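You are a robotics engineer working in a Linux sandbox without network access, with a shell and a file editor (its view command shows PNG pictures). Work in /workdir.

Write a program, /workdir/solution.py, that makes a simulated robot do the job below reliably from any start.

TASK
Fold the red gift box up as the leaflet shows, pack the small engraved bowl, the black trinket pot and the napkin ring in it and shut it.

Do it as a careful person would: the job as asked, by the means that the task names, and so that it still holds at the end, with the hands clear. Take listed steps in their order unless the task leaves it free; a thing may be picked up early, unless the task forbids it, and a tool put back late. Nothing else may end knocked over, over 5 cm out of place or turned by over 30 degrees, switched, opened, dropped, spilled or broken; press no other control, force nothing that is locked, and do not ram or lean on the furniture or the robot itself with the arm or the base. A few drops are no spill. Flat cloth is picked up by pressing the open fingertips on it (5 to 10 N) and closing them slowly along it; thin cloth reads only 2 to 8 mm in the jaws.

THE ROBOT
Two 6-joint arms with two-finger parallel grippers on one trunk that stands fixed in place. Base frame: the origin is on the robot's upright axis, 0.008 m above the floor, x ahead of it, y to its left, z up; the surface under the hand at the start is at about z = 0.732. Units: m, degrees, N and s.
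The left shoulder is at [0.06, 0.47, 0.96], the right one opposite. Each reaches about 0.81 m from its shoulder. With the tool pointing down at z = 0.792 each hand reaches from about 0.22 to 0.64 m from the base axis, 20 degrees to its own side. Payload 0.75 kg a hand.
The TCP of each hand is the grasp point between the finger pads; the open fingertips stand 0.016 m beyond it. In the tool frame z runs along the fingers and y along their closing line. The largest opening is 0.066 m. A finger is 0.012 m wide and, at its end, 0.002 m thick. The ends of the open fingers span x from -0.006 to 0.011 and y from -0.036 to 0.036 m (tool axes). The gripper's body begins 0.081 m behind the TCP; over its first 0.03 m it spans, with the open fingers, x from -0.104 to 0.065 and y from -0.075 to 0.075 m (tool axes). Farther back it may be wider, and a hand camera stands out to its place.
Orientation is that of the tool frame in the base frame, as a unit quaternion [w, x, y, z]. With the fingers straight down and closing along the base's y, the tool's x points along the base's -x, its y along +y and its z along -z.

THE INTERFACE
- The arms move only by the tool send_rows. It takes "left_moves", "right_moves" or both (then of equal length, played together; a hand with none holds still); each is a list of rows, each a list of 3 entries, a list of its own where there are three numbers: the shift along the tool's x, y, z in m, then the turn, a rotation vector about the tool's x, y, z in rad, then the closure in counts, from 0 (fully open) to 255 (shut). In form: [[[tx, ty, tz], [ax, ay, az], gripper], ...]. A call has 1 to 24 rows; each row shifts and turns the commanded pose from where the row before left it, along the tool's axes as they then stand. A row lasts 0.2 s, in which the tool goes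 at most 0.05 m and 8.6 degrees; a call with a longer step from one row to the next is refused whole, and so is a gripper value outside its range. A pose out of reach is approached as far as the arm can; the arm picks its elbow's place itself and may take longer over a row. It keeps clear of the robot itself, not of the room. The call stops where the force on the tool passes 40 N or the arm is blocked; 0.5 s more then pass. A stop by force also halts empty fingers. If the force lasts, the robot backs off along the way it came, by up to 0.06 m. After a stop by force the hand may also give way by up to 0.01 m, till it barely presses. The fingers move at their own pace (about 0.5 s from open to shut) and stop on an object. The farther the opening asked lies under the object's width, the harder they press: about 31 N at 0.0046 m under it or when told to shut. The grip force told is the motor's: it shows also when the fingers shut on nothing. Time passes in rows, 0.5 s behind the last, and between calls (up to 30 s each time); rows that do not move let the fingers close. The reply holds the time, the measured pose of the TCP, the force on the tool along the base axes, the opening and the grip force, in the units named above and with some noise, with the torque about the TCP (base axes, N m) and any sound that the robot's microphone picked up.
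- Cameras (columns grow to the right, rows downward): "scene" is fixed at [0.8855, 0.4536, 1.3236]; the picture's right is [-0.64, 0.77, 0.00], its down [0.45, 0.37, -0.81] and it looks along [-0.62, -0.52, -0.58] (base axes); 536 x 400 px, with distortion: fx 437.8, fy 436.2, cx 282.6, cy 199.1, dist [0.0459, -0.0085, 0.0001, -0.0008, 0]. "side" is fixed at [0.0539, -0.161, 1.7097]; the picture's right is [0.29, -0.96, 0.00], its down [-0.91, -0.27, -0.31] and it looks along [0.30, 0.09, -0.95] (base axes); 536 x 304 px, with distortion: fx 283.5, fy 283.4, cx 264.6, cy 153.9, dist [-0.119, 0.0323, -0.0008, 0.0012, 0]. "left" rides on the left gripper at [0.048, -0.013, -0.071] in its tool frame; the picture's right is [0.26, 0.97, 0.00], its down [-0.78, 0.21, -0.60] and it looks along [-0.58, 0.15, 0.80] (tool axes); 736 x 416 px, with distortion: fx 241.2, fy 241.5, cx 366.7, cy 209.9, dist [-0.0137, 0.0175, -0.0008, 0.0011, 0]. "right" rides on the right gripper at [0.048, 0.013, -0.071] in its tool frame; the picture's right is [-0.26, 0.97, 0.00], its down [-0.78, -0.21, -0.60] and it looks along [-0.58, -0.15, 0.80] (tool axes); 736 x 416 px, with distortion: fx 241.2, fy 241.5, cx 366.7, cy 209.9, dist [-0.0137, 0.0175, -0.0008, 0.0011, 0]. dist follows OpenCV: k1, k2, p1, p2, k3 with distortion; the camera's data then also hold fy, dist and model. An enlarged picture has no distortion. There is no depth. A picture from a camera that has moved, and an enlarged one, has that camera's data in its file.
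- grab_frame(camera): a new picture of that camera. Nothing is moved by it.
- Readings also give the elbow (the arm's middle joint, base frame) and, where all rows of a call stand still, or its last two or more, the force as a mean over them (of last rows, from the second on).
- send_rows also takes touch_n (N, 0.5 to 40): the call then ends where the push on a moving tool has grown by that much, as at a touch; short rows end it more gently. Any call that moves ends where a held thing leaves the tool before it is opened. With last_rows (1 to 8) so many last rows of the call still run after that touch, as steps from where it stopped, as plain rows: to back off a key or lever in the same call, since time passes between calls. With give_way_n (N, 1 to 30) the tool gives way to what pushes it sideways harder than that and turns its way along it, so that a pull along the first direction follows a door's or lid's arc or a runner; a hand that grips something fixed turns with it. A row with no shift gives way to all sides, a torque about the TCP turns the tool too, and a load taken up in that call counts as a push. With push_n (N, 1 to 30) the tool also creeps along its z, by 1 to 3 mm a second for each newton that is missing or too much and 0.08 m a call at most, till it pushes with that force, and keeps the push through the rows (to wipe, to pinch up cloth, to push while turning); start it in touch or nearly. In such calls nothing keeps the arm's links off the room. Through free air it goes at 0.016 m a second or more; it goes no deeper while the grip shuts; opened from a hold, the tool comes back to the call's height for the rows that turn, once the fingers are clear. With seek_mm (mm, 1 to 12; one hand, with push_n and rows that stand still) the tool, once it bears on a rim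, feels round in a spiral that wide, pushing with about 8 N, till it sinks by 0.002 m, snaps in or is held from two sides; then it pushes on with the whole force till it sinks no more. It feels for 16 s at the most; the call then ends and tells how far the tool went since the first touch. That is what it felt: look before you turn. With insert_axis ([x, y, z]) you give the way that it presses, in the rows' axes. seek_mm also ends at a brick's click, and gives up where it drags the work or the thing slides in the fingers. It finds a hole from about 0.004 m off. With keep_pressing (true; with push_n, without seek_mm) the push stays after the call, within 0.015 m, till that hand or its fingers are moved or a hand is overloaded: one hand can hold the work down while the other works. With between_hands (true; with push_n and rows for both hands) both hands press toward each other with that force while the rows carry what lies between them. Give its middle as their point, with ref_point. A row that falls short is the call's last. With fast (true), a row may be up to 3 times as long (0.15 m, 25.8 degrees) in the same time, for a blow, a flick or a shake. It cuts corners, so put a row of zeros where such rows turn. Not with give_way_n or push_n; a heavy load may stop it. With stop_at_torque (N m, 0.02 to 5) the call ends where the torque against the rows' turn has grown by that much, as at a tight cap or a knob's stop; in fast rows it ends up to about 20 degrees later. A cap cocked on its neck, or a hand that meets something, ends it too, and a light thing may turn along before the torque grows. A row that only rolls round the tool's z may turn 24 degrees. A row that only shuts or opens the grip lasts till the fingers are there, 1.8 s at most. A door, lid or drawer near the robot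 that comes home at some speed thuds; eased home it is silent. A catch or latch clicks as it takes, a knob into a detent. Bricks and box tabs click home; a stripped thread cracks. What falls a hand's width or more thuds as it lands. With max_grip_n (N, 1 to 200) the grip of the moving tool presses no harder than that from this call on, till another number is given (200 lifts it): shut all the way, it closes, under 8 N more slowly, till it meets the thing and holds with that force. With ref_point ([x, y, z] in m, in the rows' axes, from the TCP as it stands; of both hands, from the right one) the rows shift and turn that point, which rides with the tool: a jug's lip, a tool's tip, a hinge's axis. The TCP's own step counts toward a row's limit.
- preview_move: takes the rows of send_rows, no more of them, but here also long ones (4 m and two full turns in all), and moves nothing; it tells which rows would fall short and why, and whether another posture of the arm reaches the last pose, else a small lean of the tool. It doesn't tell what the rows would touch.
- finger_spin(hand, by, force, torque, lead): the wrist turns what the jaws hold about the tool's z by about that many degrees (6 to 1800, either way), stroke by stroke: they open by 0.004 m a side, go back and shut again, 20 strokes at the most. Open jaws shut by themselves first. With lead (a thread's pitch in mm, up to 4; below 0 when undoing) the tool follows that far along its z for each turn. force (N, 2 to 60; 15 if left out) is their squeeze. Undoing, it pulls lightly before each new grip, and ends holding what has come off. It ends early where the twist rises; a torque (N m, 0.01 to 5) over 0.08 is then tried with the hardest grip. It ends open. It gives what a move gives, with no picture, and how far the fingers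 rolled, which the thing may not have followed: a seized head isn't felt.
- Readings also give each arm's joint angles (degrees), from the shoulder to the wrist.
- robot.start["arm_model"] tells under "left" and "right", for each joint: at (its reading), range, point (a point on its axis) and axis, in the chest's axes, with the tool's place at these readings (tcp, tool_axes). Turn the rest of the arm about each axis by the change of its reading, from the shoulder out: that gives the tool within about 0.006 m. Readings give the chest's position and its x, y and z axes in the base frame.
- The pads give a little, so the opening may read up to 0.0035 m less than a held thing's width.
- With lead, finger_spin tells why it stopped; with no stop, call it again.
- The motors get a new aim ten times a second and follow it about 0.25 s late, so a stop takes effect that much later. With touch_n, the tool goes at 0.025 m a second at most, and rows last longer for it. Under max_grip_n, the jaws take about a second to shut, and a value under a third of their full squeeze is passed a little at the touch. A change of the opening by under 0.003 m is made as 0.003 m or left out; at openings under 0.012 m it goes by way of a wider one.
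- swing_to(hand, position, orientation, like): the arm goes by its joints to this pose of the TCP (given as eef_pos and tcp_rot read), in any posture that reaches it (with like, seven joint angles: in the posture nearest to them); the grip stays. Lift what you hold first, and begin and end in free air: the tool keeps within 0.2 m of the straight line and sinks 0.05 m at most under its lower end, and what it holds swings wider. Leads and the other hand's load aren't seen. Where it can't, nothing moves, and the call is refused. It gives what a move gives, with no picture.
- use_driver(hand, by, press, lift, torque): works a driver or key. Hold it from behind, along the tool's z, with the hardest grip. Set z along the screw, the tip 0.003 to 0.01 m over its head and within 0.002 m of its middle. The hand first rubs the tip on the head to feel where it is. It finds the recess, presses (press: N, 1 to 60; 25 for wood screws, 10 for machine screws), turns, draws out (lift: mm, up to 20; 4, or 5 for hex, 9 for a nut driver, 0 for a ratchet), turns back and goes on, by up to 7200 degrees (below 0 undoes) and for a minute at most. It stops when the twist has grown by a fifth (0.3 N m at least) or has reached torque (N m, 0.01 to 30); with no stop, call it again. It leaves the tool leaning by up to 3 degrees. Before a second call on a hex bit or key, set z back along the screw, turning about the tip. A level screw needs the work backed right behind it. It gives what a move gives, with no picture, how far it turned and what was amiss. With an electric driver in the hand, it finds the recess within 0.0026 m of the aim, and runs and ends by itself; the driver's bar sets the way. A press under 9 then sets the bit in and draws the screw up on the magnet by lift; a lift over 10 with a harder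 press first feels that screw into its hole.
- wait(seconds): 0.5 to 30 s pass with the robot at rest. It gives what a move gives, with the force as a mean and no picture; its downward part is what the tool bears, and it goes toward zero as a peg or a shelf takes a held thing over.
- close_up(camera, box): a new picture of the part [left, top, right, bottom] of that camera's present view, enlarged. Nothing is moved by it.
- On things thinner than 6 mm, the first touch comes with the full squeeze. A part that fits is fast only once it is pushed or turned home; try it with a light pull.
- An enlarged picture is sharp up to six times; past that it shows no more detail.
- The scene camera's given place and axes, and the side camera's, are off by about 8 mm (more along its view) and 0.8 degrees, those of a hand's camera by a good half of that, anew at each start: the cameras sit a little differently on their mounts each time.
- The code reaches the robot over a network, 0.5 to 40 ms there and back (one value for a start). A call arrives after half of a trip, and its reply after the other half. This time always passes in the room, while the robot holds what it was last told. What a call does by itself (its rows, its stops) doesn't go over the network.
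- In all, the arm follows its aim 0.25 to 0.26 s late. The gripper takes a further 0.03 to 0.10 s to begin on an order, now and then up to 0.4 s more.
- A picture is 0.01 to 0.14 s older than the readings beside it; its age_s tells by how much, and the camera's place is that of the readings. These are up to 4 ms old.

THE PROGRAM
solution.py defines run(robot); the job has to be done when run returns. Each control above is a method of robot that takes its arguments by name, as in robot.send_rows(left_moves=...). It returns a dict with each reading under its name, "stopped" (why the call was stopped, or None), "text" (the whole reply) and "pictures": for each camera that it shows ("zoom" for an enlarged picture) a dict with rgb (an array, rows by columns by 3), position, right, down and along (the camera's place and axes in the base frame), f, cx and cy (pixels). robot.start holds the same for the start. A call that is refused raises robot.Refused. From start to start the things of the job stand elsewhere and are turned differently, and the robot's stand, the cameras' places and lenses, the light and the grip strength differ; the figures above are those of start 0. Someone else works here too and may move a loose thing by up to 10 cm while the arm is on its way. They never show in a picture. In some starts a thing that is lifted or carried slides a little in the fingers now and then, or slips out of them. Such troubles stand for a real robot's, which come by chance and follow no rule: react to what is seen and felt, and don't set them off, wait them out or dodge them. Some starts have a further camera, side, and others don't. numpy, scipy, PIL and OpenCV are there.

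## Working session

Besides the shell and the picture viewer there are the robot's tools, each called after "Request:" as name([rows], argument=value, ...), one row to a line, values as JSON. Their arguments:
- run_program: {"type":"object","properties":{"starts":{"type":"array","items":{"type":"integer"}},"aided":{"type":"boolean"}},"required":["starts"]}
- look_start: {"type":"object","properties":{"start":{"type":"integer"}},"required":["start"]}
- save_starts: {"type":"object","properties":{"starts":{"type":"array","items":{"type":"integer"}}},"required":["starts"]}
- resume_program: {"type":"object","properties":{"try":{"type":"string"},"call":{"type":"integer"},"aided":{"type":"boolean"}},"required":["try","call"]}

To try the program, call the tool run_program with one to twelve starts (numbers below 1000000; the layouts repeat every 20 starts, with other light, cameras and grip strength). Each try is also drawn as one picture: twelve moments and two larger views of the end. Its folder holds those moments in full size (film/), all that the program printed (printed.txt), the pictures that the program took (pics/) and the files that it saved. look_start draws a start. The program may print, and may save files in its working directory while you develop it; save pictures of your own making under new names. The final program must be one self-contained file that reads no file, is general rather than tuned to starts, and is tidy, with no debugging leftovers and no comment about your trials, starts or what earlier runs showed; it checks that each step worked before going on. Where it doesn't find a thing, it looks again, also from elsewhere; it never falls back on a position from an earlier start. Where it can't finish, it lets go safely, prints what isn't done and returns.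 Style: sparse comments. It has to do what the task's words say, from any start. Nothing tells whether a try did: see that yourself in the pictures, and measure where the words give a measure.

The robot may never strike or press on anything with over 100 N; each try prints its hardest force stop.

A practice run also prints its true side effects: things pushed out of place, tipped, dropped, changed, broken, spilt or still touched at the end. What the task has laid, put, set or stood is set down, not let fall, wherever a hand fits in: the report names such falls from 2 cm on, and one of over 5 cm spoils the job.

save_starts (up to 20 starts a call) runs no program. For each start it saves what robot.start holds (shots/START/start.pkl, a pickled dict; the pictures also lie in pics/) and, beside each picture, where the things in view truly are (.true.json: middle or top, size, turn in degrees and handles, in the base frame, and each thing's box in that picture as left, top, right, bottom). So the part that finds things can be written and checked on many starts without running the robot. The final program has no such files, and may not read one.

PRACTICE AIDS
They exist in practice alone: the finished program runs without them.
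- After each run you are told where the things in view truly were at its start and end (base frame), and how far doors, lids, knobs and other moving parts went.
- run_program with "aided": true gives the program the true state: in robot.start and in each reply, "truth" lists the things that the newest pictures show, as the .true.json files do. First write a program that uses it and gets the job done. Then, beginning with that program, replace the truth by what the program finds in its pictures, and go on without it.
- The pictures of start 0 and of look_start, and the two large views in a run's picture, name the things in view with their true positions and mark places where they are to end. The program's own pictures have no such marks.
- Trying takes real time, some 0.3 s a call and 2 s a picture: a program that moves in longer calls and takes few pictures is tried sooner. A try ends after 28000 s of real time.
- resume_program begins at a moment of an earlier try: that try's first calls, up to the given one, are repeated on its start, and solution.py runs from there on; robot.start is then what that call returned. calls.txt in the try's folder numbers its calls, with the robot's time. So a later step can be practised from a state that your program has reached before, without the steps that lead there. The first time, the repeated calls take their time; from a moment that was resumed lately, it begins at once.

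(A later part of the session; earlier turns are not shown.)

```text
truly, at the start (base frame, m): red gift box middle [0.409, 0.106, 0.747], turned 15.0 degrees; small engraved bowl middle [0.288, -0.184, 0.757], turned -111.0 degrees; red gift box inside top [0.409, 0.108, 0.748], turned 15.0 degrees; black trinket pot middle [0.497, -0.21, 0.756], turned 119.0 degrees; napkin ring middle [0.376, -0.235, 0.758], turned -27.0 degrees; red gift box left side middle [0.29, 0.075, 0.747], turned to 0.0 degrees (shut 90.0, open 0.0); red gift box left back ear middle [0.262, 0.184, 0.747], turned to 0.0 degrees (shut 90.0, open 0.0); red gift box back wall middle [0.381, 0.216, 0.747], turned to -0.0 degrees (shut 90.0, open 0.0); red gift box left front ear middle [0.319, -0.034, 0.747], turned to -0.0 degrees (shut 90.0, open 0.0); red gift box front wall middle [0.438, -0.003, 0.747], turned to -0.0 degrees (shut 90.0, open 0.0); red gift box wall top middle [0.445, -0.032, 0.747], turned to -0.0 degrees (shut 90.0, open 0.0); red gift box inner wall middle [0.453, -0.061, 0.747], turned to -0.0 degrees (shut 90.0, open 0.0); red gift box right side middle [0.529, 0.137, 0.747], turned to 0.0 degrees (shut 90.0, open 0.0); red gift box right back ear middle [0.5, 0.246, 0.747], turned to 0.0 degrees (shut 90.0, open 0.0); red gift box left lid wing middle [0.244, 0.295, 0.747], turned to 0.0 degrees (shut 90.0, open 0.0); red gift box lid middle [0.354, 0.32, 0.747], turned to 0.0 degrees (shut 90.0, open 0.0)
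truly, at the end (base frame, m): red gift box middle [0.383, -0.109, 0.747], turned -1.0 degrees; small engraved bowl middle [0.381, -0.135, 0.76], turned 142.0 degrees; red gift box inside top [0.383, -0.108, 0.748], turned -1.0 degrees; black trinket pot middle [0.437, -0.084, 0.759], turned 88.0 degrees; napkin ring middle [0.334, -0.08, 0.761], turned -72.0 degrees; red gift box wall top middle [0.382, -0.193, 0.8], turned to 89.9 degrees (shut 90.0, open 0.0); red gift box left front ear middle [0.314, -0.192, 0.774], turned to 89.6 degrees (shut 90.0, open 0.0); red gift box front wall middle [0.382, -0.196, 0.773], turned to 89.5 degrees (shut 90.0, open 0.0); red gift box inner wall middle [0.382, -0.189, 0.774], turned to 89.3 degrees (shut 90.0, open 0.0); red gift box lid flap middle [0.382, -0.185, 0.771], turned to 87.0 degrees (shut 90.0, open 0.0); red gift box right front ear middle [0.449, -0.194, 0.774], turned to 89.6 degrees (shut 90.0, open 0.0); red gift box left side middle [0.286, -0.108, 0.773], turned to 89.6 degrees (shut 90.0, open 0.0); red gift box left lid wing middle [0.292, -0.105, 0.776], turned to 93.0 degrees (shut 90.0, open 0.0); red gift box lid middle [0.383, -0.104, 0.796], turned to 93.1 degrees (shut 90.0, open 0.0); red gift box right lid wing middle [0.473, -0.108, 0.776], turned to 96.0 degrees (shut 90.0, open 0.0); red gift box right side middle [0.48, -0.111, 0.773], turned to 89.5 degrees (shut 90.0, open 0.0)
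truly, parts that move: red gift box left side turns from 90 (shut) to 0 (open) degrees: 0 at the start, 0 to 145.2 on the way, 89.6 at the end; red gift box left back ear turns from 90 (shut) to 0 (open) degrees: 0 at the start, -24.8 to 147.4 on the way, 89.6 at the end; red gift box back wall turns from 90 (shut) to 0 (open) degrees: -0 at the start, -0.6 to 90.5 on the way, 89.2 at the end; red gift box left front ear turns from 90 (shut) to 0 (open) degrees: -0 at the start, -24.8 to 146.4 on the way, 89.6 at the end; red gift box front wall turns from 90 (shut) to 0 (open) degrees: -0 at the start, -0 to 90.5 on the way, 89.5 at the end; red gift box wall top turns from 90 (shut) to 0 (open) degrees: -0 at the start, -0.9 to 100.9 on the way, 89.9 at the end; red gift box inner wall turns from 90 (shut) to 0 (open) degrees: -0 at the start, -0 to 108.9 on the way, 89.3 at the end; red gift box right side turns from 90 (shut) to 0 (open) degrees: 0 at the start, 0 to 146.7 on the way, 89.5 at the end
Trouble: a thing isn't where it was

start 749: the program ran to its end; ended at 1413 s after 678 calls; force stops 0; side effects: none; picture: runs/136_start749/film.png
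truly, at the start (base frame, m): red gift box middle [0.425, 0.116, 0.738], turned -10.0 degrees; small engraved bowl middle [0.384, -0.183, 0.749], turned 156.0 degrees; red gift box inside top [0.425, 0.117, 0.74], turned -10.0 degrees; black trinket pot middle [0.457, -0.283, 0.749], turned -170.0 degrees; napkin ring middle [0.514, -0.188, 0.749], turned -57.0 degrees; red gift box left side middle [0.304, 0.138, 0.738], turned to 0.0 degrees (shut 90.0, open 0.0); red gift box left front ear middle [0.284, 0.027, 0.738], turned to -0.0 degrees (shut 90.0, open 0.0); red gift box front wall middle [0.405, 0.004, 0.738], turned to -0.0 degrees (shut 90.0, open 0.0); red gift box wall top middle [0.399, -0.025, 0.738], turned to -0.0 degrees (shut 90.0, open 0.0); red gift box left back ear middle [0.324, 0.248, 0.738], turned to 0.0 degrees (shut 90.0, open 0.0); red gift box inner wall middle [0.394, -0.054, 0.738], turned to -0.0 degrees (shut 90.0, open 0.0); red gift box back wall middle [0.445, 0.227, 0.738], turned to -0.0 degrees (shut 90.0, open 0.0); red gift box right side middle [0.546, 0.093, 0.738], turned to 0.0 degrees (shut 90.0, open 0.0); red gift box right front ear middle [0.526, -0.017, 0.738], turned to -0.0 degrees (shut 90.0, open 0.0); red gift box right back ear middle [0.566, 0.204, 0.738], turned to 0.0 degrees (shut 90.0, open 0.0); red gift box left lid wing middle [0.355, 0.357, 0.738], turned to 0.0 degrees (shut 90.0, open 0.0)
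truly, at the end (base frame, m): red gift box middle [0.39, -0.119, 0.738], turned -2.0 degrees; small engraved bowl middle [0.385, -0.154, 0.752], turned 140.0 degrees; red gift box inside top [0.39, -0.117, 0.74], turned -2.0 degrees; black trinket pot middle [0.342, -0.092, 0.752], turned 146.0 degrees; napkin ring middle [0.442, -0.096, 0.752], turned -42.0 degrees; red gift box wall top middle [0.387, -0.202, 0.791], turned to 92.1 degrees (shut 90.0, open 0.0); red gift box left front ear middle [0.32, -0.2, 0.765], turned to 89.6 degrees (shut 90.0, open 0.0); red gift box front wall middle [0.387, -0.206, 0.765], turned to 89.5 degrees (shut 90.0, open 0.0); red gift box inner wall middle [0.388, -0.198, 0.765], turned to 87.2 degrees (shut 90.0, open 0.0); red gift box lid flap middle [0.388, -0.194, 0.764], turned to 85.7 degrees (shut 90.0, open 0.0); red gift box right front ear middle [0.455, -0.204, 0.765], turned to 89.6 degrees (shut 90.0, open 0.0); red gift box left side middle [0.293, -0.116, 0.765], turned to 90.0 degrees (shut 90.0, open 0.0); red gift box left lid wing middle [0.299, -0.112, 0.768], turned to 92.3 degrees (shut 90.0, open 0.0); red gift box lid middle [0.39, -0.112, 0.789], turned to 94.1 degrees (shut 90.0, open 0.0); red gift box right lid wing middle [0.481, -0.117, 0.768], turned to 91.8 degrees (shut 90.0, open 0.0); red gift box right side middle [0.487, -0.122, 0.765], turned to 89.6 degrees (shut 90.0, open 0.0)
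truly, parts that move: red gift box left side turns from 90 (shut) to 0 (open) degrees: 0 at the start, 0 to 145.8 on the way, 90 at the end; red gift box left front ear turns from 90 (shut) to 0 (open) degrees: -0 at the start, -26.7 to 145.9 on the way, 89.6 at the end; red gift box front wall turns from 90 (shut) to 0 (open) degrees: -0 at the start, -0 to 90.5 on the way, 89.5 at the end; red gift box wall top turns from 90 (shut) to 0 (open) degrees: -0 at the start, -1.1 to 104.2 on the way, 92.1 at the end; red gift box left back ear turns from 90 (shut) to 0 (open) degrees: 0 at the start, -26.7 to 152.6 on the way, 89.5 at the end; red gift box inner wall turns from 90 (shut) to 0 (open) degrees: -0 at the start, -0 to 96.9 on the way, 87.2 at the end; red gift box back wall turns from 90 (shut) to 0 (open) degrees: -0 at the start, -0.7 to 90.5 on the way, 87.7 at the end; red gift box right side turns from 90 (shut) to 0 (open) degrees: 0 at the start, 0 to 144.4 on the way, 89.6 at the end
```

```bash
cd /workdir && cmp solution.py bak/final_136.py && echo same && wc solution.py && ls runs | tail -15
```

```text
same
 1721 10414 82317 solution.py
132_start738
132_start739
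133_start730
134_start726
135_start716
136_start740
136_start741
136_start742
136_start743
136_start744
136_start745
136_start746
136_start747
136_start748
136_start749
```

View /workdir/runs/136_start746/film.png

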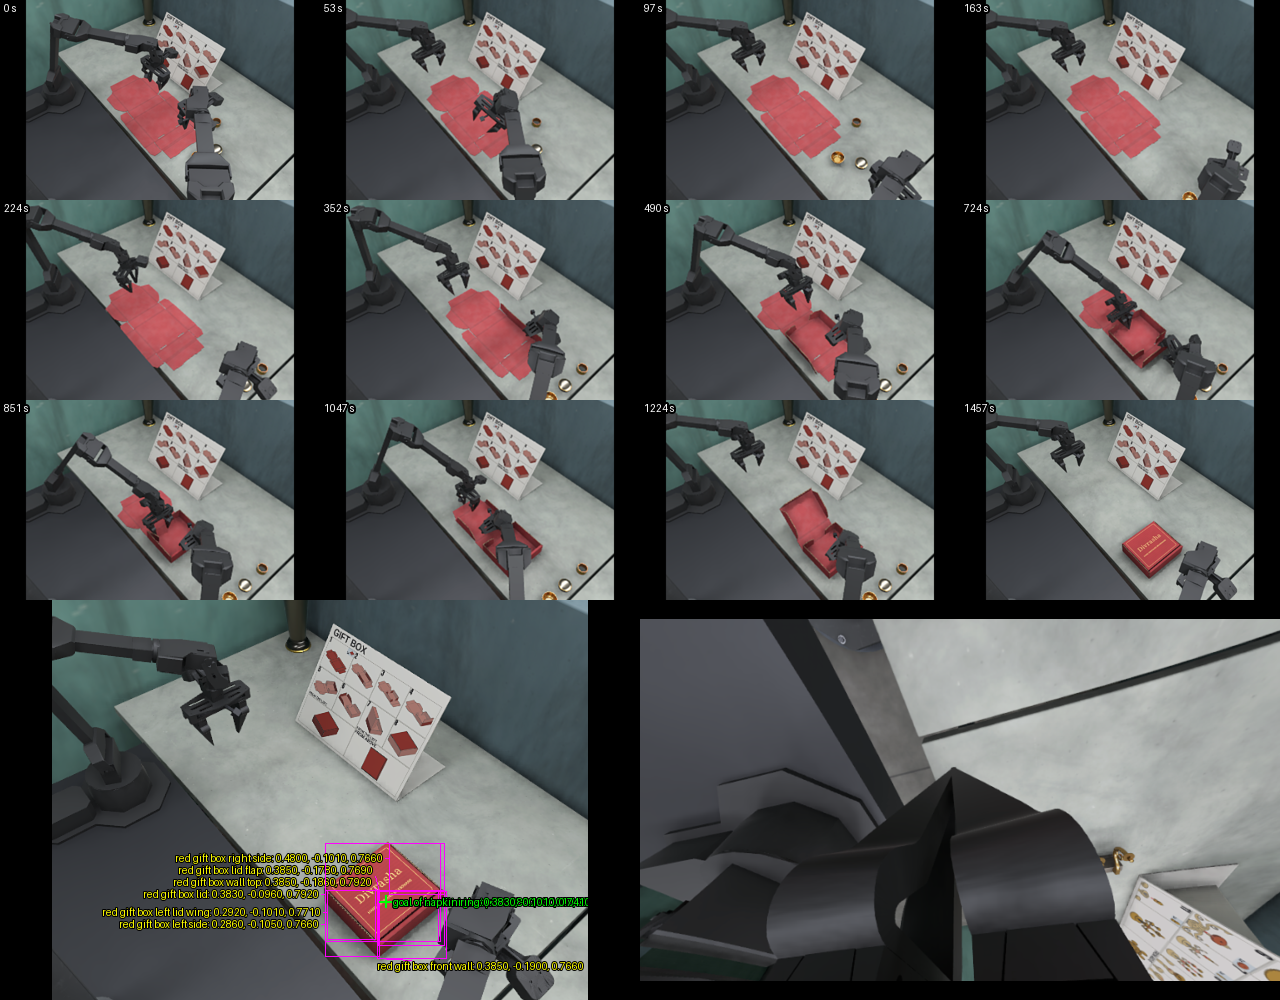

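Request:
run_program(starts=[750,751,752,753,754,755,756,757,758,759])

```text
start 750: the program ran to its end; ended at 1382 s after 659 calls; force stops 0; side effects: none; picture: runs/137_start750/film.png
truly, at the start (base frame, m): red gift box middle [0.343, 0.128, 0.745], turned 20.0 degrees; small engraved bowl middle [0.274, -0.149, 0.756], turned -125.0 degrees; red gift box inside top [0.342, 0.13, 0.746], turned 20.0 degrees; black trinket pot middle [0.416, -0.207, 0.755], turned 72.0 degrees; napkin ring middle [0.535, -0.049, 0.755], turned 116.0 degrees; red gift box back wall middle [0.304, 0.234, 0.745], turned to -0.0 degrees (shut 90.0, open 0.0); red gift box left side middle [0.227, 0.086, 0.745], turned to 0.0 degrees (shut 90.0, open 0.0); red gift box front wall middle [0.381, 0.021, 0.745], turned to -0.0 degrees (shut 90.0, open 0.0); red gift box left back ear middle [0.189, 0.192, 0.745], turned to 0.0 degrees (shut 90.0, open 0.0); red gift box right side middle [0.459, 0.17, 0.745], turned to 0.0 degrees (shut 90.0, open 0.0); red gift box wall top middle [0.391, -0.007, 0.745], turned to -0.0 degrees (shut 90.0, open 0.0); red gift box left front ear middle [0.265, -0.02, 0.745], turned to -0.0 degrees (shut 90.0, open 0.0); red gift box right back ear middle [0.42, 0.276, 0.745], turned to 0.0 degrees (shut 90.0, open 0.0); red gift box inner wall middle [0.401, -0.034, 0.745], turned to -0.0 degrees (shut 90.0, open 0.0); red gift box right front ear middle [0.497, 0.064, 0.745], turned to -0.0 degrees (shut 90.0, open 0.0); red gift box lid middle [0.267, 0.336, 0.745], turned to -0.0 degrees (shut 90.0, open 0.0)
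truly, at the end (base frame, m): red gift box middle [0.378, -0.106, 0.745], turned 0.0 degrees; small engraved bowl middle [0.383, -0.136, 0.759], turned -38.0 degrees; red gift box inside top [0.378, -0.105, 0.746], turned 0.0 degrees; black trinket pot middle [0.431, -0.081, 0.758], turned 87.0 degrees; napkin ring middle [0.328, -0.078, 0.758], turned 86.0 degrees; red gift box wall top middle [0.378, -0.19, 0.798], turned to 89.9 degrees (shut 90.0, open 0.0); red gift box left front ear middle [0.311, -0.19, 0.771], turned to 89.6 degrees (shut 90.0, open 0.0); red gift box front wall middle [0.378, -0.193, 0.771], turned to 89.5 degrees (shut 90.0, open 0.0); red gift box inner wall middle [0.378, -0.186, 0.772], turned to 89.3 degrees (shut 90.0, open 0.0); red gift box lid flap middle [0.378, -0.181, 0.769], turned to 85.3 degrees (shut 90.0, open 0.0); red gift box right front ear middle [0.445, -0.19, 0.771], turned to 89.6 degrees (shut 90.0, open 0.0); red gift box left side middle [0.281, -0.106, 0.771], turned to 89.7 degrees (shut 90.0, open 0.0); red gift box left lid wing middle [0.287, -0.102, 0.774], turned to 93.5 degrees (shut 90.0, open 0.0); red gift box lid middle [0.378, -0.099, 0.794], turned to 94.5 degrees (shut 90.0, open 0.0); red gift box right lid wing middle [0.468, -0.102, 0.774], turned to 94.6 degrees (shut 90.0, open 0.0); red gift box right side middle [0.475, -0.106, 0.771], turned to 89.6 degrees (shut 90.0, open 0.0)
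truly, parts that move: red gift box back wall turns from 90 (shut) to 0 (open) degrees: -0 at the start, -0.7 to 90.5 on the way, 87.8 at the end; red gift box left side turns from 90 (shut) to 0 (open) degrees: 0 at the start, 0 to 145.9 on the way, 89.7 at the end; red gift box front wall turns from 90 (shut) to 0 (open) degrees: -0 at the start, -0 to 90.5 on the way, 89.5 at the end; red gift box left back ear turns from 90 (shut) to 0 (open) degrees: 0 at the start, -26.8 to 145.8 on the way, 89.5 at the end; red gift box right side turns from 90 (shut) to 0 (open) degrees: 0 at the start, 0 to 146.6 on the way, 89.6 at the end; red gift box wall top turns from 90 (shut) to 0 (open) degrees: -0 at the start, -0.8 to 102.4 on the way, 89.9 at the end; red gift box left front ear turns from 90 (shut) to 0 (open) degrees: -0 at the start, -26.8 to 148.3 on the way, 89.6 at the end; red gift box right back ear turns from 90 (shut) to 0 (open) degrees: 0 at the start, -27.9 to 156.7 on the way, 89.6 at the end

start 751: the program ran to its end; ended at 1418 s after 678 calls; force stops 0; side effects: none; picture: runs/137_start751/film.png
truly, at the start (base frame, m): red gift box middle [0.422, 0.003, 0.742], turned -14.0 degrees; small engraved bowl middle [0.322, -0.313, 0.752], turned -149.0 degrees; red gift box inside top [0.422, 0.005, 0.744], turned -14.0 degrees; black trinket pot middle [0.232, -0.185, 0.752], turned -85.0 degrees; napkin ring middle [0.5, -0.292, 0.753], turned -84.0 degrees; red gift box left side middle [0.303, 0.034, 0.742], turned to 0.0 degrees (shut 90.0, open 0.0); red gift box left front ear middle [0.275, -0.075, 0.742], turned to -0.0 degrees (shut 90.0, open 0.0); red gift box left back ear middle [0.331, 0.143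, 0.742], turned to 0.0 degrees (shut 90.0, open 0.0); red gift box front wall middle [0.394, -0.106, 0.742], turned to -0.0 degrees (shut 90.0, open 0.0); red gift box wall top middle [0.387, -0.135, 0.742], turned to -0.0 degrees (shut 90.0, open 0.0); red gift box inner wall middle [0.379, -0.164, 0.742], turned to -0.0 degrees (shut 90.0, open 0.0); red gift box back wall middle [0.45, 0.113, 0.742], turned to -0.0 degrees (shut 90.0, open 0.0); red gift box right side middle [0.541, -0.027, 0.742], turned to 0.0 degrees (shut 90.0, open 0.0); red gift box left lid wing middle [0.368, 0.249, 0.742], turned to 0.0 degrees (shut 90.0, open 0.0); red gift box right front ear middle [0.513, -0.136, 0.742], turned to -0.0 degrees (shut 90.0, open 0.0); red gift box lid middle [0.477, 0.218, 0.742], turned to 0.0 degrees (shut 90.0, open 0.0)
truly, at the end (base frame, m): red gift box middle [0.383, -0.113, 0.742], turned -1.0 degrees; small engraved bowl middle [0.386, -0.144, 0.755], turned -62.0 degrees; red gift box inside top [0.383, -0.111, 0.744], turned -1.0 degrees; black trinket pot middle [0.437, -0.086, 0.755], turned -70.0 degrees; napkin ring middle [0.333, -0.088, 0.756], turned -84.0 degrees; red gift box wall top middle [0.382, -0.196, 0.795], turned to 89.8 degrees (shut 90.0, open 0.0); red gift box left front ear middle [0.315, -0.195, 0.769], turned to 89.6 degrees (shut 90.0, open 0.0); red gift box front wall middle [0.382, -0.2, 0.769], turned to 89.5 degrees (shut 90.0, open 0.0); red gift box inner wall middle [0.382, -0.193, 0.769], turned to 89.4 degrees (shut 90.0, open 0.0); red gift box lid flap middle [0.382, -0.188, 0.767], turned to 85.2 degrees (shut 90.0, open 0.0); red gift box right front ear middle [0.449, -0.197, 0.769], turned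 to 89.6 degrees (shut 90.0, open 0.0); red gift box left side middle [0.286, -0.112, 0.769], turned to 89.7 degrees (shut 90.0, open 0.0); red gift box left lid wing middle [0.292, -0.107, 0.771], turned to 93.1 degrees (shut 90.0, open 0.0); red gift box lid middle [0.383, -0.106, 0.792], turned to 94.5 degrees (shut 90.0, open 0.0); red gift box right lid wing middle [0.473, -0.11, 0.771], turned to 94.7 degrees (shut 90.0, open 0.0); red gift box right side middle [0.48, -0.114, 0.769], turned to 89.7 degrees (shut 90.0, open 0.0)
truly, parts that move: red gift box left side turns from 90 (shut) to 0 (open) degrees: 0 at the start, 0 to 145.5 on the way, 89.7 at the end; red gift box left front ear turns from 90 (shut) to 0 (open) degrees: -0 at the start, -25.9 to 146.7 on the way, 89.6 at the end; red gift box left back ear turns from 90 (shut) to 0 (open) degrees: 0 at the start, -25.8 to 145.6 on the way, 89.5 at the end; red gift box front wall turns from 90 (shut) to 0 (open) degrees: -0 at the start, -0 to 90.5 on the way, 89.5 at the end; red gift box wall top turns from 90 (shut) to 0 (open) degrees: -0 at the start, -1.5 to 104 on the way, 89.8 at the end; red gift box inner wall turns from 90 (shut) to 0 (open) degrees: -0 at the start, -0 to 111.1 on the way, 89.4 at the end; red gift box back wall turns from 90 (shut) to 0 (open) degrees: -0 at the start, -1.4 to 90.5 on the way, 87.8 at the end; red gift box right side turns from 90 (shut) to 0 (open) degrees: 0 at the start, 0 to 146 on the way, 89.7 at the end

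start 752: the program ran to its end; ended at 1362 s after 652 calls; force stops 0; side effects: none; picture: runs/137_start752/film.png
truly, at the start (base frame, m): red gift box middle [0.377, -0.009, 0.747], turned 2.0 degrees; small engraved bowl middle [0.304, -0.256, 0.758], turned -94.0 degrees; red gift box inside top [0.377, -0.007, 0.749], turned 2.0 degrees; black trinket pot middle [0.556, -0.155, 0.758], turned 83.0 degrees; napkin ring middle [0.416, -0.265, 0.757], turned -2.0 degrees; red gift box back wall middle [0.373, 0.105, 0.747], turned to -0.0 degrees (shut 90.0, open 0.0); red gift box left side middle [0.254, -0.013, 0.747], turned to 0.0 degrees (shut 90.0, open 0.0); red gift box left back ear middle [0.25, 0.1, 0.747], turned to 0.0 degrees (shut 90.0, open 0.0); red gift box right side middle [0.5, -0.004, 0.747], turned to 0.0 degrees (shut 90.0, open 0.0); red gift box right back ear middle [0.496, 0.108, 0.747], turned to 0.0 degrees (shut 90.0, open 0.0); red gift box front wall middle [0.381, -0.122, 0.747], turned to -0.0 degrees (shut 90.0, open 0.0); red gift box lid middle [0.369, 0.213, 0.747], turned to 0.0 degrees (shut 90.0, open 0.0); red gift box inner wall middle [0.383, -0.181, 0.747], turned to -0.0 degrees (shut 90.0, open 0.0); red gift box left front ear middle [0.258, -0.125, 0.747], turned to -0.0 degrees (shut 90.0, open 0.0); red gift box wall top middle [0.382, -0.152, 0.747], turned to -0.0 degrees (shut 90.0, open 0.0); red gift box left lid wing middle [0.256, 0.212, 0.747], turned to 0.0 degrees (shut 90.0, open 0.0)
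truly, at the end (base frame, m): red gift box middle [0.385, -0.111, 0.747], turned -1.0 degrees; small engraved bowl middle [0.384, -0.139, 0.761], turned -176.0 degrees; red gift box inside top [0.385, -0.109, 0.749], turned -1.0 degrees; black trinket pot middle [0.437, -0.086, 0.761], turned 98.0 degrees; napkin ring middle [0.335, -0.083, 0.76], turned -46.0 degrees; red gift box wall top middle [0.384, -0.194, 0.8], turned to 90.9 degrees (shut 90.0, open 0.0); red gift box left front ear middle [0.317, -0.193, 0.774], turned to 89.6 degrees (shut 90.0, open 0.0); red gift box front wall middle [0.384, -0.198, 0.774], turned to 89.5 degrees (shut 90.0, open 0.0); red gift box inner wall middle [0.384, -0.19, 0.774], turned to 88.3 degrees (shut 90.0, open 0.0); red gift box lid flap middle [0.384, -0.186, 0.772], turned to 85.4 degrees (shut 90.0, open 0.0); red gift box right front ear middle [0.451, -0.195, 0.774], turned to 89.6 degrees (shut 90.0, open 0.0); red gift box left side middle [0.288, -0.109, 0.774], turned to 89.7 degrees (shut 90.0, open 0.0); red gift box lid middle [0.385, -0.104, 0.797], turned to 94.4 degrees (shut 90.0, open 0.0); red gift box left lid wing middle [0.294, -0.105, 0.776], turned to 92.7 degrees (shut 90.0, open 0.0); leaflet middle [0.618, 0.286, 0.878], turned -70.0 degrees; red gift box right lid wing middle [0.475, -0.108, 0.776], turned to 95.7 degrees (shut 90.0, open 0.0)
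truly, parts that move: red gift box back wall turns from 90 (shut) to 0 (open) degrees: -0 at the start, -2.8 to 90.5 on the way, 87.8 at the end; red gift box left side turns from 90 (shut) to 0 (open) degrees: 0 at the start, 0 to 146.6 on the way, 89.7 at the end; red gift box left back ear turns from 90 (shut) to 0 (open) degrees: 0 at the start, -27.9 to 146.3 on the way, 89.5 at the end; red gift box right side turns from 90 (shut) to 0 (open) degrees: 0 at the start, 0 to 146.7 on the way, 89.6 at the end; red gift box right back ear turns from 90 (shut) to 0 (open) degrees: 0 at the start, -27.9 to 154.1 on the way, 89.5 at the end; red gift box front wall turns from 90 (shut) to 0 (open) degrees: -0 at the start, -0 to 90.5 on the way, 89.5 at the end; red gift box lid turns from 90 (shut) to 0 (open) degrees: 0 at the start, -1.1 to 94.4 on the way, 94.4 at the end; red gift box inner wall turns from 90 (shut) to 0 (open) degrees: -0 at the start, -0 to 108.6 on the way, 88.3 at the end

start 753: the program ran to its end; ended at 1375 s after 676 calls; force stops 0; side effects: none; picture: runs/137_start753/film.png
truly, at the start (base frame, m): red gift box middle [0.368, 0.084, 0.75], turned -2.0 degrees; small engraved bowl middle [0.269, -0.174, 0.76], turned -54.0 degrees; red gift box inside top [0.368, 0.085, 0.751], turned -2.0 degrees; black trinket pot middle [0.421, -0.197, 0.76], turned -34.0 degrees; napkin ring middle [0.528, -0.121, 0.76], turned 5.0 degrees; red gift box left side middle [0.245, 0.087, 0.75], turned to 0.0 degrees (shut 90.0, open 0.0); red gift box back wall middle [0.371, 0.197, 0.75], turned to -0.0 degrees (shut 90.0, open 0.0); red gift box front wall middle [0.365, -0.03, 0.75], turned to -0.0 degrees (shut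 90.0, open 0.0); red gift box left back ear middle [0.248, 0.199, 0.75], turned to 0.0 degrees (shut 90.0, open 0.0); red gift box left front ear middle [0.242, -0.026, 0.75], turned to -0.0 degrees (shut 90.0, open 0.0); red gift box right side middle [0.491, 0.08, 0.75], turned to 0.0 degrees (shut 90.0, open 0.0); red gift box wall top middle [0.364, -0.06, 0.75], turned to -0.0 degrees (shut 90.0, open 0.0); red gift box inner wall middle [0.363, -0.089, 0.75], turned to -0.0 degrees (shut 90.0, open 0.0); red gift box right back ear middle [0.494, 0.193, 0.75], turned to 0.0 degrees (shut 90.0, open 0.0); red gift box right front ear middle [0.487, -0.032, 0.75], turned to -0.0 degrees (shut 90.0, open 0.0); red gift box lid middle [0.374, 0.305, 0.75], turned to 0.0 degrees (shut 90.0, open 0.0)
truly, at the end (base frame, m): red gift box middle [0.379, -0.108, 0.75], turned 2.0 degrees; small engraved bowl middle [0.38, -0.142, 0.763], turned -77.0 degrees; red gift box inside top [0.379, -0.107, 0.751], turned 2.0 degrees; black trinket pot middle [0.328, -0.086, 0.763], turned -79.0 degrees; napkin ring middle [0.428, -0.081, 0.763], turned -10.0 degrees; red gift box wall top middle [0.381, -0.192, 0.803], turned to 90.8 degrees (shut 90.0, open 0.0); red gift box left front ear middle [0.314, -0.194, 0.776], turned to 89.6 degrees (shut 90.0, open 0.0); red gift box front wall middle [0.382, -0.195, 0.776], turned to 89.5 degrees (shut 90.0, open 0.0); red gift box inner wall middle [0.381, -0.188, 0.777], turned to 88.4 degrees (shut 90.0, open 0.0); red gift box lid flap middle [0.381, -0.183, 0.776], turned to 85.9 degrees (shut 90.0, open 0.0); red gift box right front ear middle [0.449, -0.189, 0.776], turned to 89.6 degrees (shut 90.0, open 0.0); red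 gift box left side middle [0.282, -0.112, 0.776], turned to 89.7 degrees (shut 90.0, open 0.0); red gift box left lid wing middle [0.288, -0.107, 0.78], turned to 92.8 degrees (shut 90.0, open 0.0); red gift box lid middle [0.378, -0.101, 0.8], turned to 93.9 degrees (shut 90.0, open 0.0); red gift box right lid wing middle [0.469, -0.101, 0.78], turned to 93.2 degrees (shut 90.0, open 0.0); red gift box right side middle [0.475, -0.105, 0.776], turned to 89.6 degrees (shut 90.0, open 0.0)
truly, parts that move: red gift box left side turns from 90 (shut) to 0 (open) degrees: 0 at the start, 0 to 146.7 on the way, 89.7 at the end; red gift box back wall turns from 90 (shut) to 0 (open) degrees: -0 at the start, -1.4 to 90.5 on the way, 87.7 at the end; red gift box front wall turns from 90 (shut) to 0 (open) degrees: -0 at the start, -0 to 90.5 on the way, 89.5 at the end; red gift box left back ear turns from 90 (shut) to 0 (open) degrees: 0 at the start, -27.9 to 145.8 on the way, 89.5 at the end; red gift box left front ear turns from 90 (shut) to 0 (open) degrees: -0 at the start, -27.9 to 145.9 on the way, 89.6 at the end; red gift box right side turns from 90 (shut) to 0 (open) degrees: 0 at the start, 0 to 145.3 on the way, 89.6 at the end; red gift box wall top turns from 90 (shut) to 0 (open) degrees: -0 at the start, -1.2 to 98.4 on the way, 90.8 at the end; red gift box inner wall turns from 90 (shut) to 0 (open) degrees: -0 at the start, -0 to 109.3 on the way, 88.4 at the end
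Trouble: a thing isn't where it was

start 754: the program ran to its end; ended at 1394 s after 681 calls; force stops 0; side effects: none; picture: runs/137_start754/film.png
truly, at the start (base frame, m): red gift box middle [0.437, 0.097, 0.745], turned -1.0 degrees; small engraved bowl middle [0.596, -0.129, 0.755], turned 17.0 degrees; red gift box inside top [0.437, 0.099, 0.747], turned -1.0 degrees; black trinket pot middle [0.297, -0.114, 0.756], turned -153.0 degrees; napkin ring middle [0.47, -0.234, 0.755], turned -134.0 degrees; red gift box inner wall middle [0.433, -0.075, 0.745], turned to -0.0 degrees (shut 90.0, open 0.0); red gift box wall top middle [0.434, -0.046, 0.745], turned to -0.0 degrees (shut 90.0, open 0.0); red gift box left side middle [0.314, 0.1, 0.745], turned to 0.0 degrees (shut 90.0, open 0.0); red gift box left front ear middle [0.312, -0.013, 0.745], turned to -0.0 degrees (shut 90.0, open 0.0); red gift box front wall middle [0.435, -0.016, 0.745], turned to -0.0 degrees (shut 90.0, open 0.0); red gift box left back ear middle [0.317, 0.212, 0.745], turned to 0.0 degrees (shut 90.0, open 0.0); red gift box right front ear middle [0.558, -0.018, 0.745], turned to -0.0 degrees (shut 90.0, open 0.0); red gift box back wall middle [0.44, 0.21, 0.745], turned to -0.0 degrees (shut 90.0, open 0.0); red gift box left lid wing middle [0.33, 0.324, 0.745], turned to 0.0 degrees (shut 90.0, open 0.0); red gift box right side middle [0.56, 0.094, 0.745], turned to 0.0 degrees (shut 90.0, open 0.0); red gift box lid middle [0.442, 0.318, 0.745], turned to 0.0 degrees (shut 90.0, open 0.0)
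truly, at the end (base frame, m): red gift box middle [0.379, -0.12, 0.745], turned -1.0 degrees; small engraved bowl middle [0.377, -0.15, 0.758], turned -104.0 degrees; red gift box inside top [0.379, -0.119, 0.747], turned -1.0 degrees; black trinket pot middle [0.429, -0.094, 0.759], turned -153.0 degrees; napkin ring middle [0.329, -0.094, 0.758], turned -134.0 degrees; red gift box wall top middle [0.378, -0.204, 0.798], turned to 92.7 degrees (shut 90.0, open 0.0); red gift box left front ear middle [0.311, -0.203, 0.772], turned to 89.6 degrees (shut 90.0, open 0.0); red gift box front wall middle [0.378, -0.207, 0.772], turned to 89.5 degrees (shut 90.0, open 0.0); red gift box lid flap middle [0.378, -0.195, 0.779], turned to 88.2 degrees (shut 90.0, open 0.0); red gift box inner wall middle [0.378, -0.2, 0.772], turned to 86.5 degrees (shut 90.0, open 0.0); red gift box right front ear middle [0.446, -0.205, 0.772], turned to 89.6 degrees (shut 90.0, open 0.0); red gift box left lid wing middle [0.288, -0.116, 0.779], turned to 92.0 degrees (shut 90.0, open 0.0); red gift box lid middle [0.379, -0.113, 0.8], turned to 91.4 degrees (shut 90.0, open 0.0); red gift box left side middle [0.283, -0.119, 0.772], turned to 89.8 degrees (shut 90.0, open 0.0); red gift box right lid wing middle [0.469, -0.118, 0.779], turned to 96.2 degrees (shut 90.0, open 0.0); red gift box right side middle [0.476, -0.121, 0.772], turned to 89.6 degrees (shut 90.0, open 0.0)
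truly, parts that move: red gift box inner wall turns from 90 (shut) to 0 (open) degrees: -0 at the start, -0 to 99.6 on the way, 86.5 at the end; red gift box wall top turns from 90 (shut) to 0 (open) degrees: -0 at the start, -1.2 to 100 on the way, 92.7 at the end; red gift box left side turns from 90 (shut) to 0 (open) degrees: 0 at the start, 0 to 146.7 on the way, 89.8 at the end; red gift box left front ear turns from 90 (shut) to 0 (open) degrees: -0 at the start, -27.9 to 147.2 on the way, 89.6 at the end; red gift box front wall turns from 90 (shut) to 0 (open) degrees: -0 at the start, -0 to 90.6 on the way, 89.5 at the end; red gift box left back ear turns from 90 (shut) to 0 (open) degrees: 0 at the start, -27.9 to 147.2 on the way, 89.5 at the end; red gift box right front ear turns from 90 (shut) to 0 (open) degrees: -0 at the start, -31.1 to 150.1 on the way, 89.6 at the end; red gift box back wall turns from 90 (shut) to 0 (open) degrees: -0 at the start, -1.2 to 90.5 on the way, 87.5 at the end

start 755: the program ran to its end; ended at 1371 s after 661 calls; force stops 0; side effects: none; picture: runs/137_start755/film.png
truly, at the start (base frame, m): red gift box middle [0.373, -0.013, 0.748], turned -10.0 degrees; small engraved bowl middle [0.39, -0.323, 0.758], turned 83.0 degrees; red gift box inside top [0.373, -0.012, 0.75], turned -10.0 degrees; black trinket pot middle [0.539, -0.315, 0.759], turned 85.0 degrees; napkin ring middle [0.541, -0.225, 0.759], turned -46.0 degrees; red gift box back wall middle [0.394, 0.098, 0.748], turned to -0.0 degrees (shut 90.0, open 0.0); red gift box left side middle [0.252, 0.009, 0.748], turned to 0.0 degrees (shut 90.0, open 0.0); red gift box left back ear middle [0.273, 0.12, 0.748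], turned to 0.0 degrees (shut 90.0, open 0.0); red gift box front wall middle [0.353, -0.125, 0.748], turned to -0.0 degrees (shut 90.0, open 0.0); red gift box right side middle [0.494, -0.036, 0.748], turned to 0.0 degrees (shut 90.0, open 0.0); red gift box wall top middle [0.347, -0.154, 0.748], turned to -0.0 degrees (shut 90.0, open 0.0); red gift box right back ear middle [0.514, 0.075, 0.748], turned to 0.0 degrees (shut 90.0, open 0.0); red gift box left front ear middle [0.232, -0.102, 0.748], turned to -0.0 degrees (shut 90.0, open 0.0); red gift box right front ear middle [0.474, -0.146, 0.748], turned to -0.0 degrees (shut 90.0, open 0.0); red gift box inner wall middle [0.342, -0.183, 0.748], turned to -0.0 degrees (shut 90.0, open 0.0); red gift box lid middle [0.413, 0.204, 0.748], turned to 0.0 degrees (shut 90.0, open 0.0)
truly, at the end (base frame, m): red gift box middle [0.387, -0.113, 0.748], turned -1.0 degrees; small engraved bowl middle [0.39, -0.145, 0.761], turned 167.0 degrees; red gift box inside top [0.387, -0.112, 0.75], turned -1.0 degrees; black trinket pot middle [0.338, -0.089, 0.762], turned 37.0 degrees; napkin ring middle [0.438, -0.087, 0.762], turned -31.0 degrees; red gift box wall top middle [0.385, -0.197, 0.801], turned to 91.0 degrees (shut 90.0, open 0.0); red gift box left front ear middle [0.318, -0.195, 0.775], turned to 89.6 degrees (shut 90.0, open 0.0); red gift box front wall middle [0.385, -0.2, 0.775], turned to 89.5 degrees (shut 90.0, open 0.0); red gift box inner wall middle [0.385, -0.193, 0.775], turned to 88.2 degrees (shut 90.0, open 0.0); red gift box lid flap middle [0.386, -0.188, 0.772], turned to 85.2 degrees (shut 90.0, open 0.0); red gift box right front ear middle [0.453, -0.198, 0.775], turned to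 89.6 degrees (shut 90.0, open 0.0); red gift box left side middle [0.291, -0.111, 0.775], turned to 90.0 degrees (shut 90.0, open 0.0); red gift box left lid wing middle [0.296, -0.107, 0.777], turned to 91.5 degrees (shut 90.0, open 0.0); red gift box lid middle [0.387, -0.106, 0.798], turned to 94.6 degrees (shut 90.0, open 0.0); red gift box right lid wing middle [0.478, -0.111, 0.777], turned to 92.4 degrees (shut 90.0, open 0.0); red gift box right side middle [0.484, -0.115, 0.775], turned to 89.7 degrees (shut 90.0, open 0.0)
truly, parts that move: red gift box back wall turns from 90 (shut) to 0 (open) degrees: -0 at the start, -1.3 to 90.5 on the way, 87.8 at the end; red gift box left side turns from 90 (shut) to 0 (open) degrees: 0 at the start, 0 to 145.4 on the way, 90 at the end; red gift box left back ear turns from 90 (shut) to 0 (open) degrees: 0 at the start, -25.5 to 147.3 on the way, 89.5 at the end; red gift box front wall turns from 90 (shut) to 0 (open) degrees: -0 at the start, -0 to 90.5 on the way, 89.5 at the end; red gift box right side turns from 90 (shut) to 0 (open) degrees: 0 at the start, 0 to 144.5 on the way, 89.7 at the end; red gift box wall top turns from 90 (shut) to 0 (open) degrees: -0 at the start, -1.8 to 101.5 on the way, 91 at the end; red gift box right back ear turns from 90 (shut) to 0 (open) degrees: 0 at the start, -22.8 to 156.7 on the way, 89.5 at the end; red gift box left front ear turns from 90 (shut) to 0 (open) degrees: -0 at the start, -25.5 to 145 on the way, 89.6 at the end

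start 756: the program ran to its end; ended at 1381 s after 667 calls; force stops 0; side effects: none; picture: runs/137_start756/film.png
truly, at the start (base frame, m): red gift box middle [0.346, 0.193, 0.745], turned -2.0 degrees; small engraved bowl middle [0.309, -0.2, 0.755], turned -93.0 degrees; red gift box inside top [0.346, 0.195, 0.747], turned -2.0 degrees; black trinket pot middle [0.556, -0.229, 0.756], turned 6.0 degrees; napkin ring middle [0.494, -0.062, 0.757], turned -151.0 degrees; red gift box right side middle [0.469, 0.189, 0.745], turned to 0.0 degrees (shut 90.0, open 0.0); red gift box front wall middle [0.342, 0.08, 0.745], turned to -0.0 degrees (shut 90.0, open 0.0); red gift box right front ear middle [0.465, 0.076, 0.745], turned to -0.0 degrees (shut 90.0, open 0.0); red gift box wall top middle [0.341, 0.05, 0.745], turned to -0.0 degrees (shut 90.0, open 0.0); red gift box inner wall middle [0.34, 0.021, 0.745], turned to -0.0 degrees (shut 90.0, open 0.0); red gift box back wall middle [0.35, 0.306, 0.745], turned to -0.0 degrees (shut 90.0, open 0.0); red gift box right back ear middle [0.473, 0.301, 0.745], turned to 0.0 degrees (shut 90.0, open 0.0); red gift box left side middle [0.223, 0.198, 0.745], turned to 0.0 degrees (shut 90.0, open 0.0); red gift box left front ear middle [0.219, 0.085, 0.745], turned to -0.0 degrees (shut 90.0, open 0.0); red gift box left back ear middle [0.227, 0.31, 0.745], turned to 0.0 degrees (shut 90.0, open 0.0); red gift box lid middle [0.354, 0.414, 0.745], turned to 0.0 degrees (shut 90.0, open 0.0)
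truly, at the end (base frame, m): red gift box middle [0.387, -0.112, 0.745], turned -1.0 degrees; small engraved bowl middle [0.391, -0.144, 0.758], turned 3.0 degrees; red gift box inside top [0.387, -0.11, 0.747], turned -1.0 degrees; black trinket pot middle [0.44, -0.088, 0.759], turned -21.0 degrees; napkin ring middle [0.338, -0.086, 0.76], turned 164.0 degrees; red gift box wall top middle [0.386, -0.195, 0.798], turned to 91.8 degrees (shut 90.0, open 0.0); red gift box left front ear middle [0.319, -0.194, 0.772], turned to 89.6 degrees (shut 90.0, open 0.0); red gift box front wall middle [0.386, -0.198, 0.772], turned to 89.5 degrees (shut 90.0, open 0.0); red gift box inner wall middle [0.386, -0.191, 0.772], turned to 87.5 degrees (shut 90.0, open 0.0); red gift box lid flap middle [0.387, -0.187, 0.773], turned to 86.5 degrees (shut 90.0, open 0.0); red gift box right front ear middle [0.454, -0.196, 0.772], turned to 89.6 degrees (shut 90.0, open 0.0); red gift box left side middle [0.291, -0.111, 0.772], turned to 89.6 degrees (shut 90.0, open 0.0); red gift box left lid wing middle [0.296, -0.107, 0.776], turned to 91.9 degrees (shut 90.0, open 0.0); red gift box lid middle [0.387, -0.104, 0.797], turned to 93.3 degrees (shut 90.0, open 0.0); red gift box right lid wing middle [0.478, -0.108, 0.776], turned to 93.4 degrees (shut 90.0, open 0.0); red gift box right side middle [0.484, -0.113, 0.772], turned to 89.6 degrees (shut 90.0, open 0.0)
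truly, parts that move: red gift box right side turns from 90 (shut) to 0 (open) degrees: 0 at the start, 0 to 145.6 on the way, 89.6 at the end; red gift box front wall turns from 90 (shut) to 0 (open) degrees: -0 at the start, -0 to 90.5 on the way, 89.5 at the end; red gift box right front ear turns from 90 (shut) to 0 (open) degrees: -0 at the start, -25.8 to 149.8 on the way, 89.6 at the end; red gift box wall top turns from 90 (shut) to 0 (open) degrees: -0 at the start, -1.8 to 101.4 on the way, 91.8 at the end; red gift box inner wall turns from 90 (shut) to 0 (open) degrees: -0 at the start, -0 to 104.2 on the way, 87.5 at the end; red gift box back wall turns from 90 (shut) to 0 (open) degrees: -0 at the start, -0.9 to 90.5 on the way, 87.7 at the end; red gift box right back ear turns from 90 (shut) to 0 (open) degrees: 0 at the start, -25.7 to 148.2 on the way, 89.5 at the end; red gift box left side turns from 90 (shut) to 0 (open) degrees: 0 at the start, 0 to 145.5 on the way, 89.6 at the end

start 757: the program ran to its end; ended at 1412 s after 699 calls; force stops 0; side effects: none; picture: runs/137_start757/film.png
truly, at the start (base frame, m): red gift box middle [0.443, 0.056, 0.749], turned 3.0 degrees; small engraved bowl middle [0.28, -0.258, 0.76], turned -167.0 degrees; red gift box inside top [0.443, 0.058, 0.75], turned 3.0 degrees; black trinket pot middle [0.314, -0.156, 0.759], turned -75.0 degrees; napkin ring middle [0.606, -0.182, 0.76], turned -163.0 degrees; red gift box left side middle [0.32, 0.049, 0.749], turned to 0.0 degrees (shut 90.0, open 0.0); red gift box left front ear middle [0.327, -0.063, 0.749], turned to -0.0 degrees (shut 90.0, open 0.0); red gift box left back ear middle [0.314, 0.161, 0.749], turned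 to 0.0 degrees (shut 90.0, open 0.0); red gift box front wall middle [0.45, -0.057, 0.749], turned to -0.0 degrees (shut 90.0, open 0.0); red gift box back wall middle [0.436, 0.169, 0.749], turned to -0.0 degrees (shut 90.0, open 0.0); red gift box wall top middle [0.452, -0.087, 0.749], turned to -0.0 degrees (shut 90.0, open 0.0); red gift box inner wall middle [0.453, -0.116, 0.749], turned to -0.0 degrees (shut 90.0, open 0.0); red gift box right side middle [0.566, 0.063, 0.749], turned to 0.0 degrees (shut 90.0, open 0.0); red gift box left lid wing middle [0.317, 0.274, 0.749], turned to 0.0 degrees (shut 90.0, open 0.0); red gift box lid middle [0.43, 0.277, 0.749], turned to 0.0 degrees (shut 90.0, open 0.0); red gift box right front ear middle [0.573, -0.049, 0.749], turned to -0.0 degrees (shut 90.0, open 0.0)
truly, at the end (base frame, m): red gift box middle [0.38, -0.112, 0.749], turned 0.0 degrees; small engraved bowl middle [0.379, -0.144, 0.763], turned 174.0 degrees; red gift box inside top [0.38, -0.11, 0.75], turned 0.0 degrees; black trinket pot middle [0.332, -0.086, 0.762], turned -105.0 degrees; napkin ring middle [0.428, -0.087, 0.763], turned -177.0 degrees; red gift box wall top middle [0.381, -0.195, 0.802], turned to 90.6 degrees (shut 90.0, open 0.0); red gift box left front ear middle [0.313, -0.195, 0.775], turned to 89.6 degrees (shut 90.0, open 0.0); red gift box front wall middle [0.381, -0.198, 0.775], turned to 89.5 degrees (shut 90.0, open 0.0); red gift box lid flap middle [0.38, -0.187, 0.78], turned to 87.4 degrees (shut 90.0, open 0.0); red gift box inner wall middle [0.38, -0.191, 0.775], turned to 88.6 degrees (shut 90.0, open 0.0); red gift box right front ear middle [0.448, -0.195, 0.775], turned to 89.6 degrees (shut 90.0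, open 0.0); red gift box left lid wing middle [0.289, -0.108, 0.781], turned to 91.8 degrees (shut 90.0, open 0.0); red gift box lid middle [0.38, -0.104, 0.802], turned to 92.3 degrees (shut 90.0, open 0.0); red gift box left side middle [0.283, -0.112, 0.775], turned to 89.6 degrees (shut 90.0, open 0.0); red gift box right lid wing middle [0.471, -0.107, 0.781], turned to 94.0 degrees (shut 90.0, open 0.0); red gift box right side middle [0.477, -0.111, 0.775], turned to 89.6 degrees (shut 90.0, open 0.0)
truly, parts that move: red gift box left side turns from 90 (shut) to 0 (open) degrees: 0 at the start, 0 to 144.1 on the way, 89.6 at the end; red gift box left front ear turns from 90 (shut) to 0 (open) degrees: -0 at the start, -22 to 146.2 on the way, 89.6 at the end; red gift box left back ear turns from 90 (shut) to 0 (open) degrees: 0 at the start, -22 to 144.9 on the way, 89.5 at the end; red gift box front wall turns from 90 (shut) to 0 (open) degrees: -0 at the start, -0 to 90.6 on the way, 89.5 at the end; red gift box back wall turns from 90 (shut) to 0 (open) degrees: -0 at the start, -1.3 to 90.5 on the way, 87.6 at the end; red gift box wall top turns from 90 (shut) to 0 (open) degrees: -0 at the start, -0.3 to 102.2 on the way, 90.6 at the end; red gift box inner wall turns from 90 (shut) to 0 (open) degrees: -0 at the start, -0 to 99.6 on the way, 88.6 at the end; red gift box right side turns from 90 (shut) to 0 (open) degrees: 0 at the start, 0 to 145.1 on the way, 89.6 at the end
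Trouble: a thing isn't where it was

start 758: the program ran to its end; ended at 1391 s after 674 calls; force stops 0; side effects: none; picture: runs/137_start758/film.png
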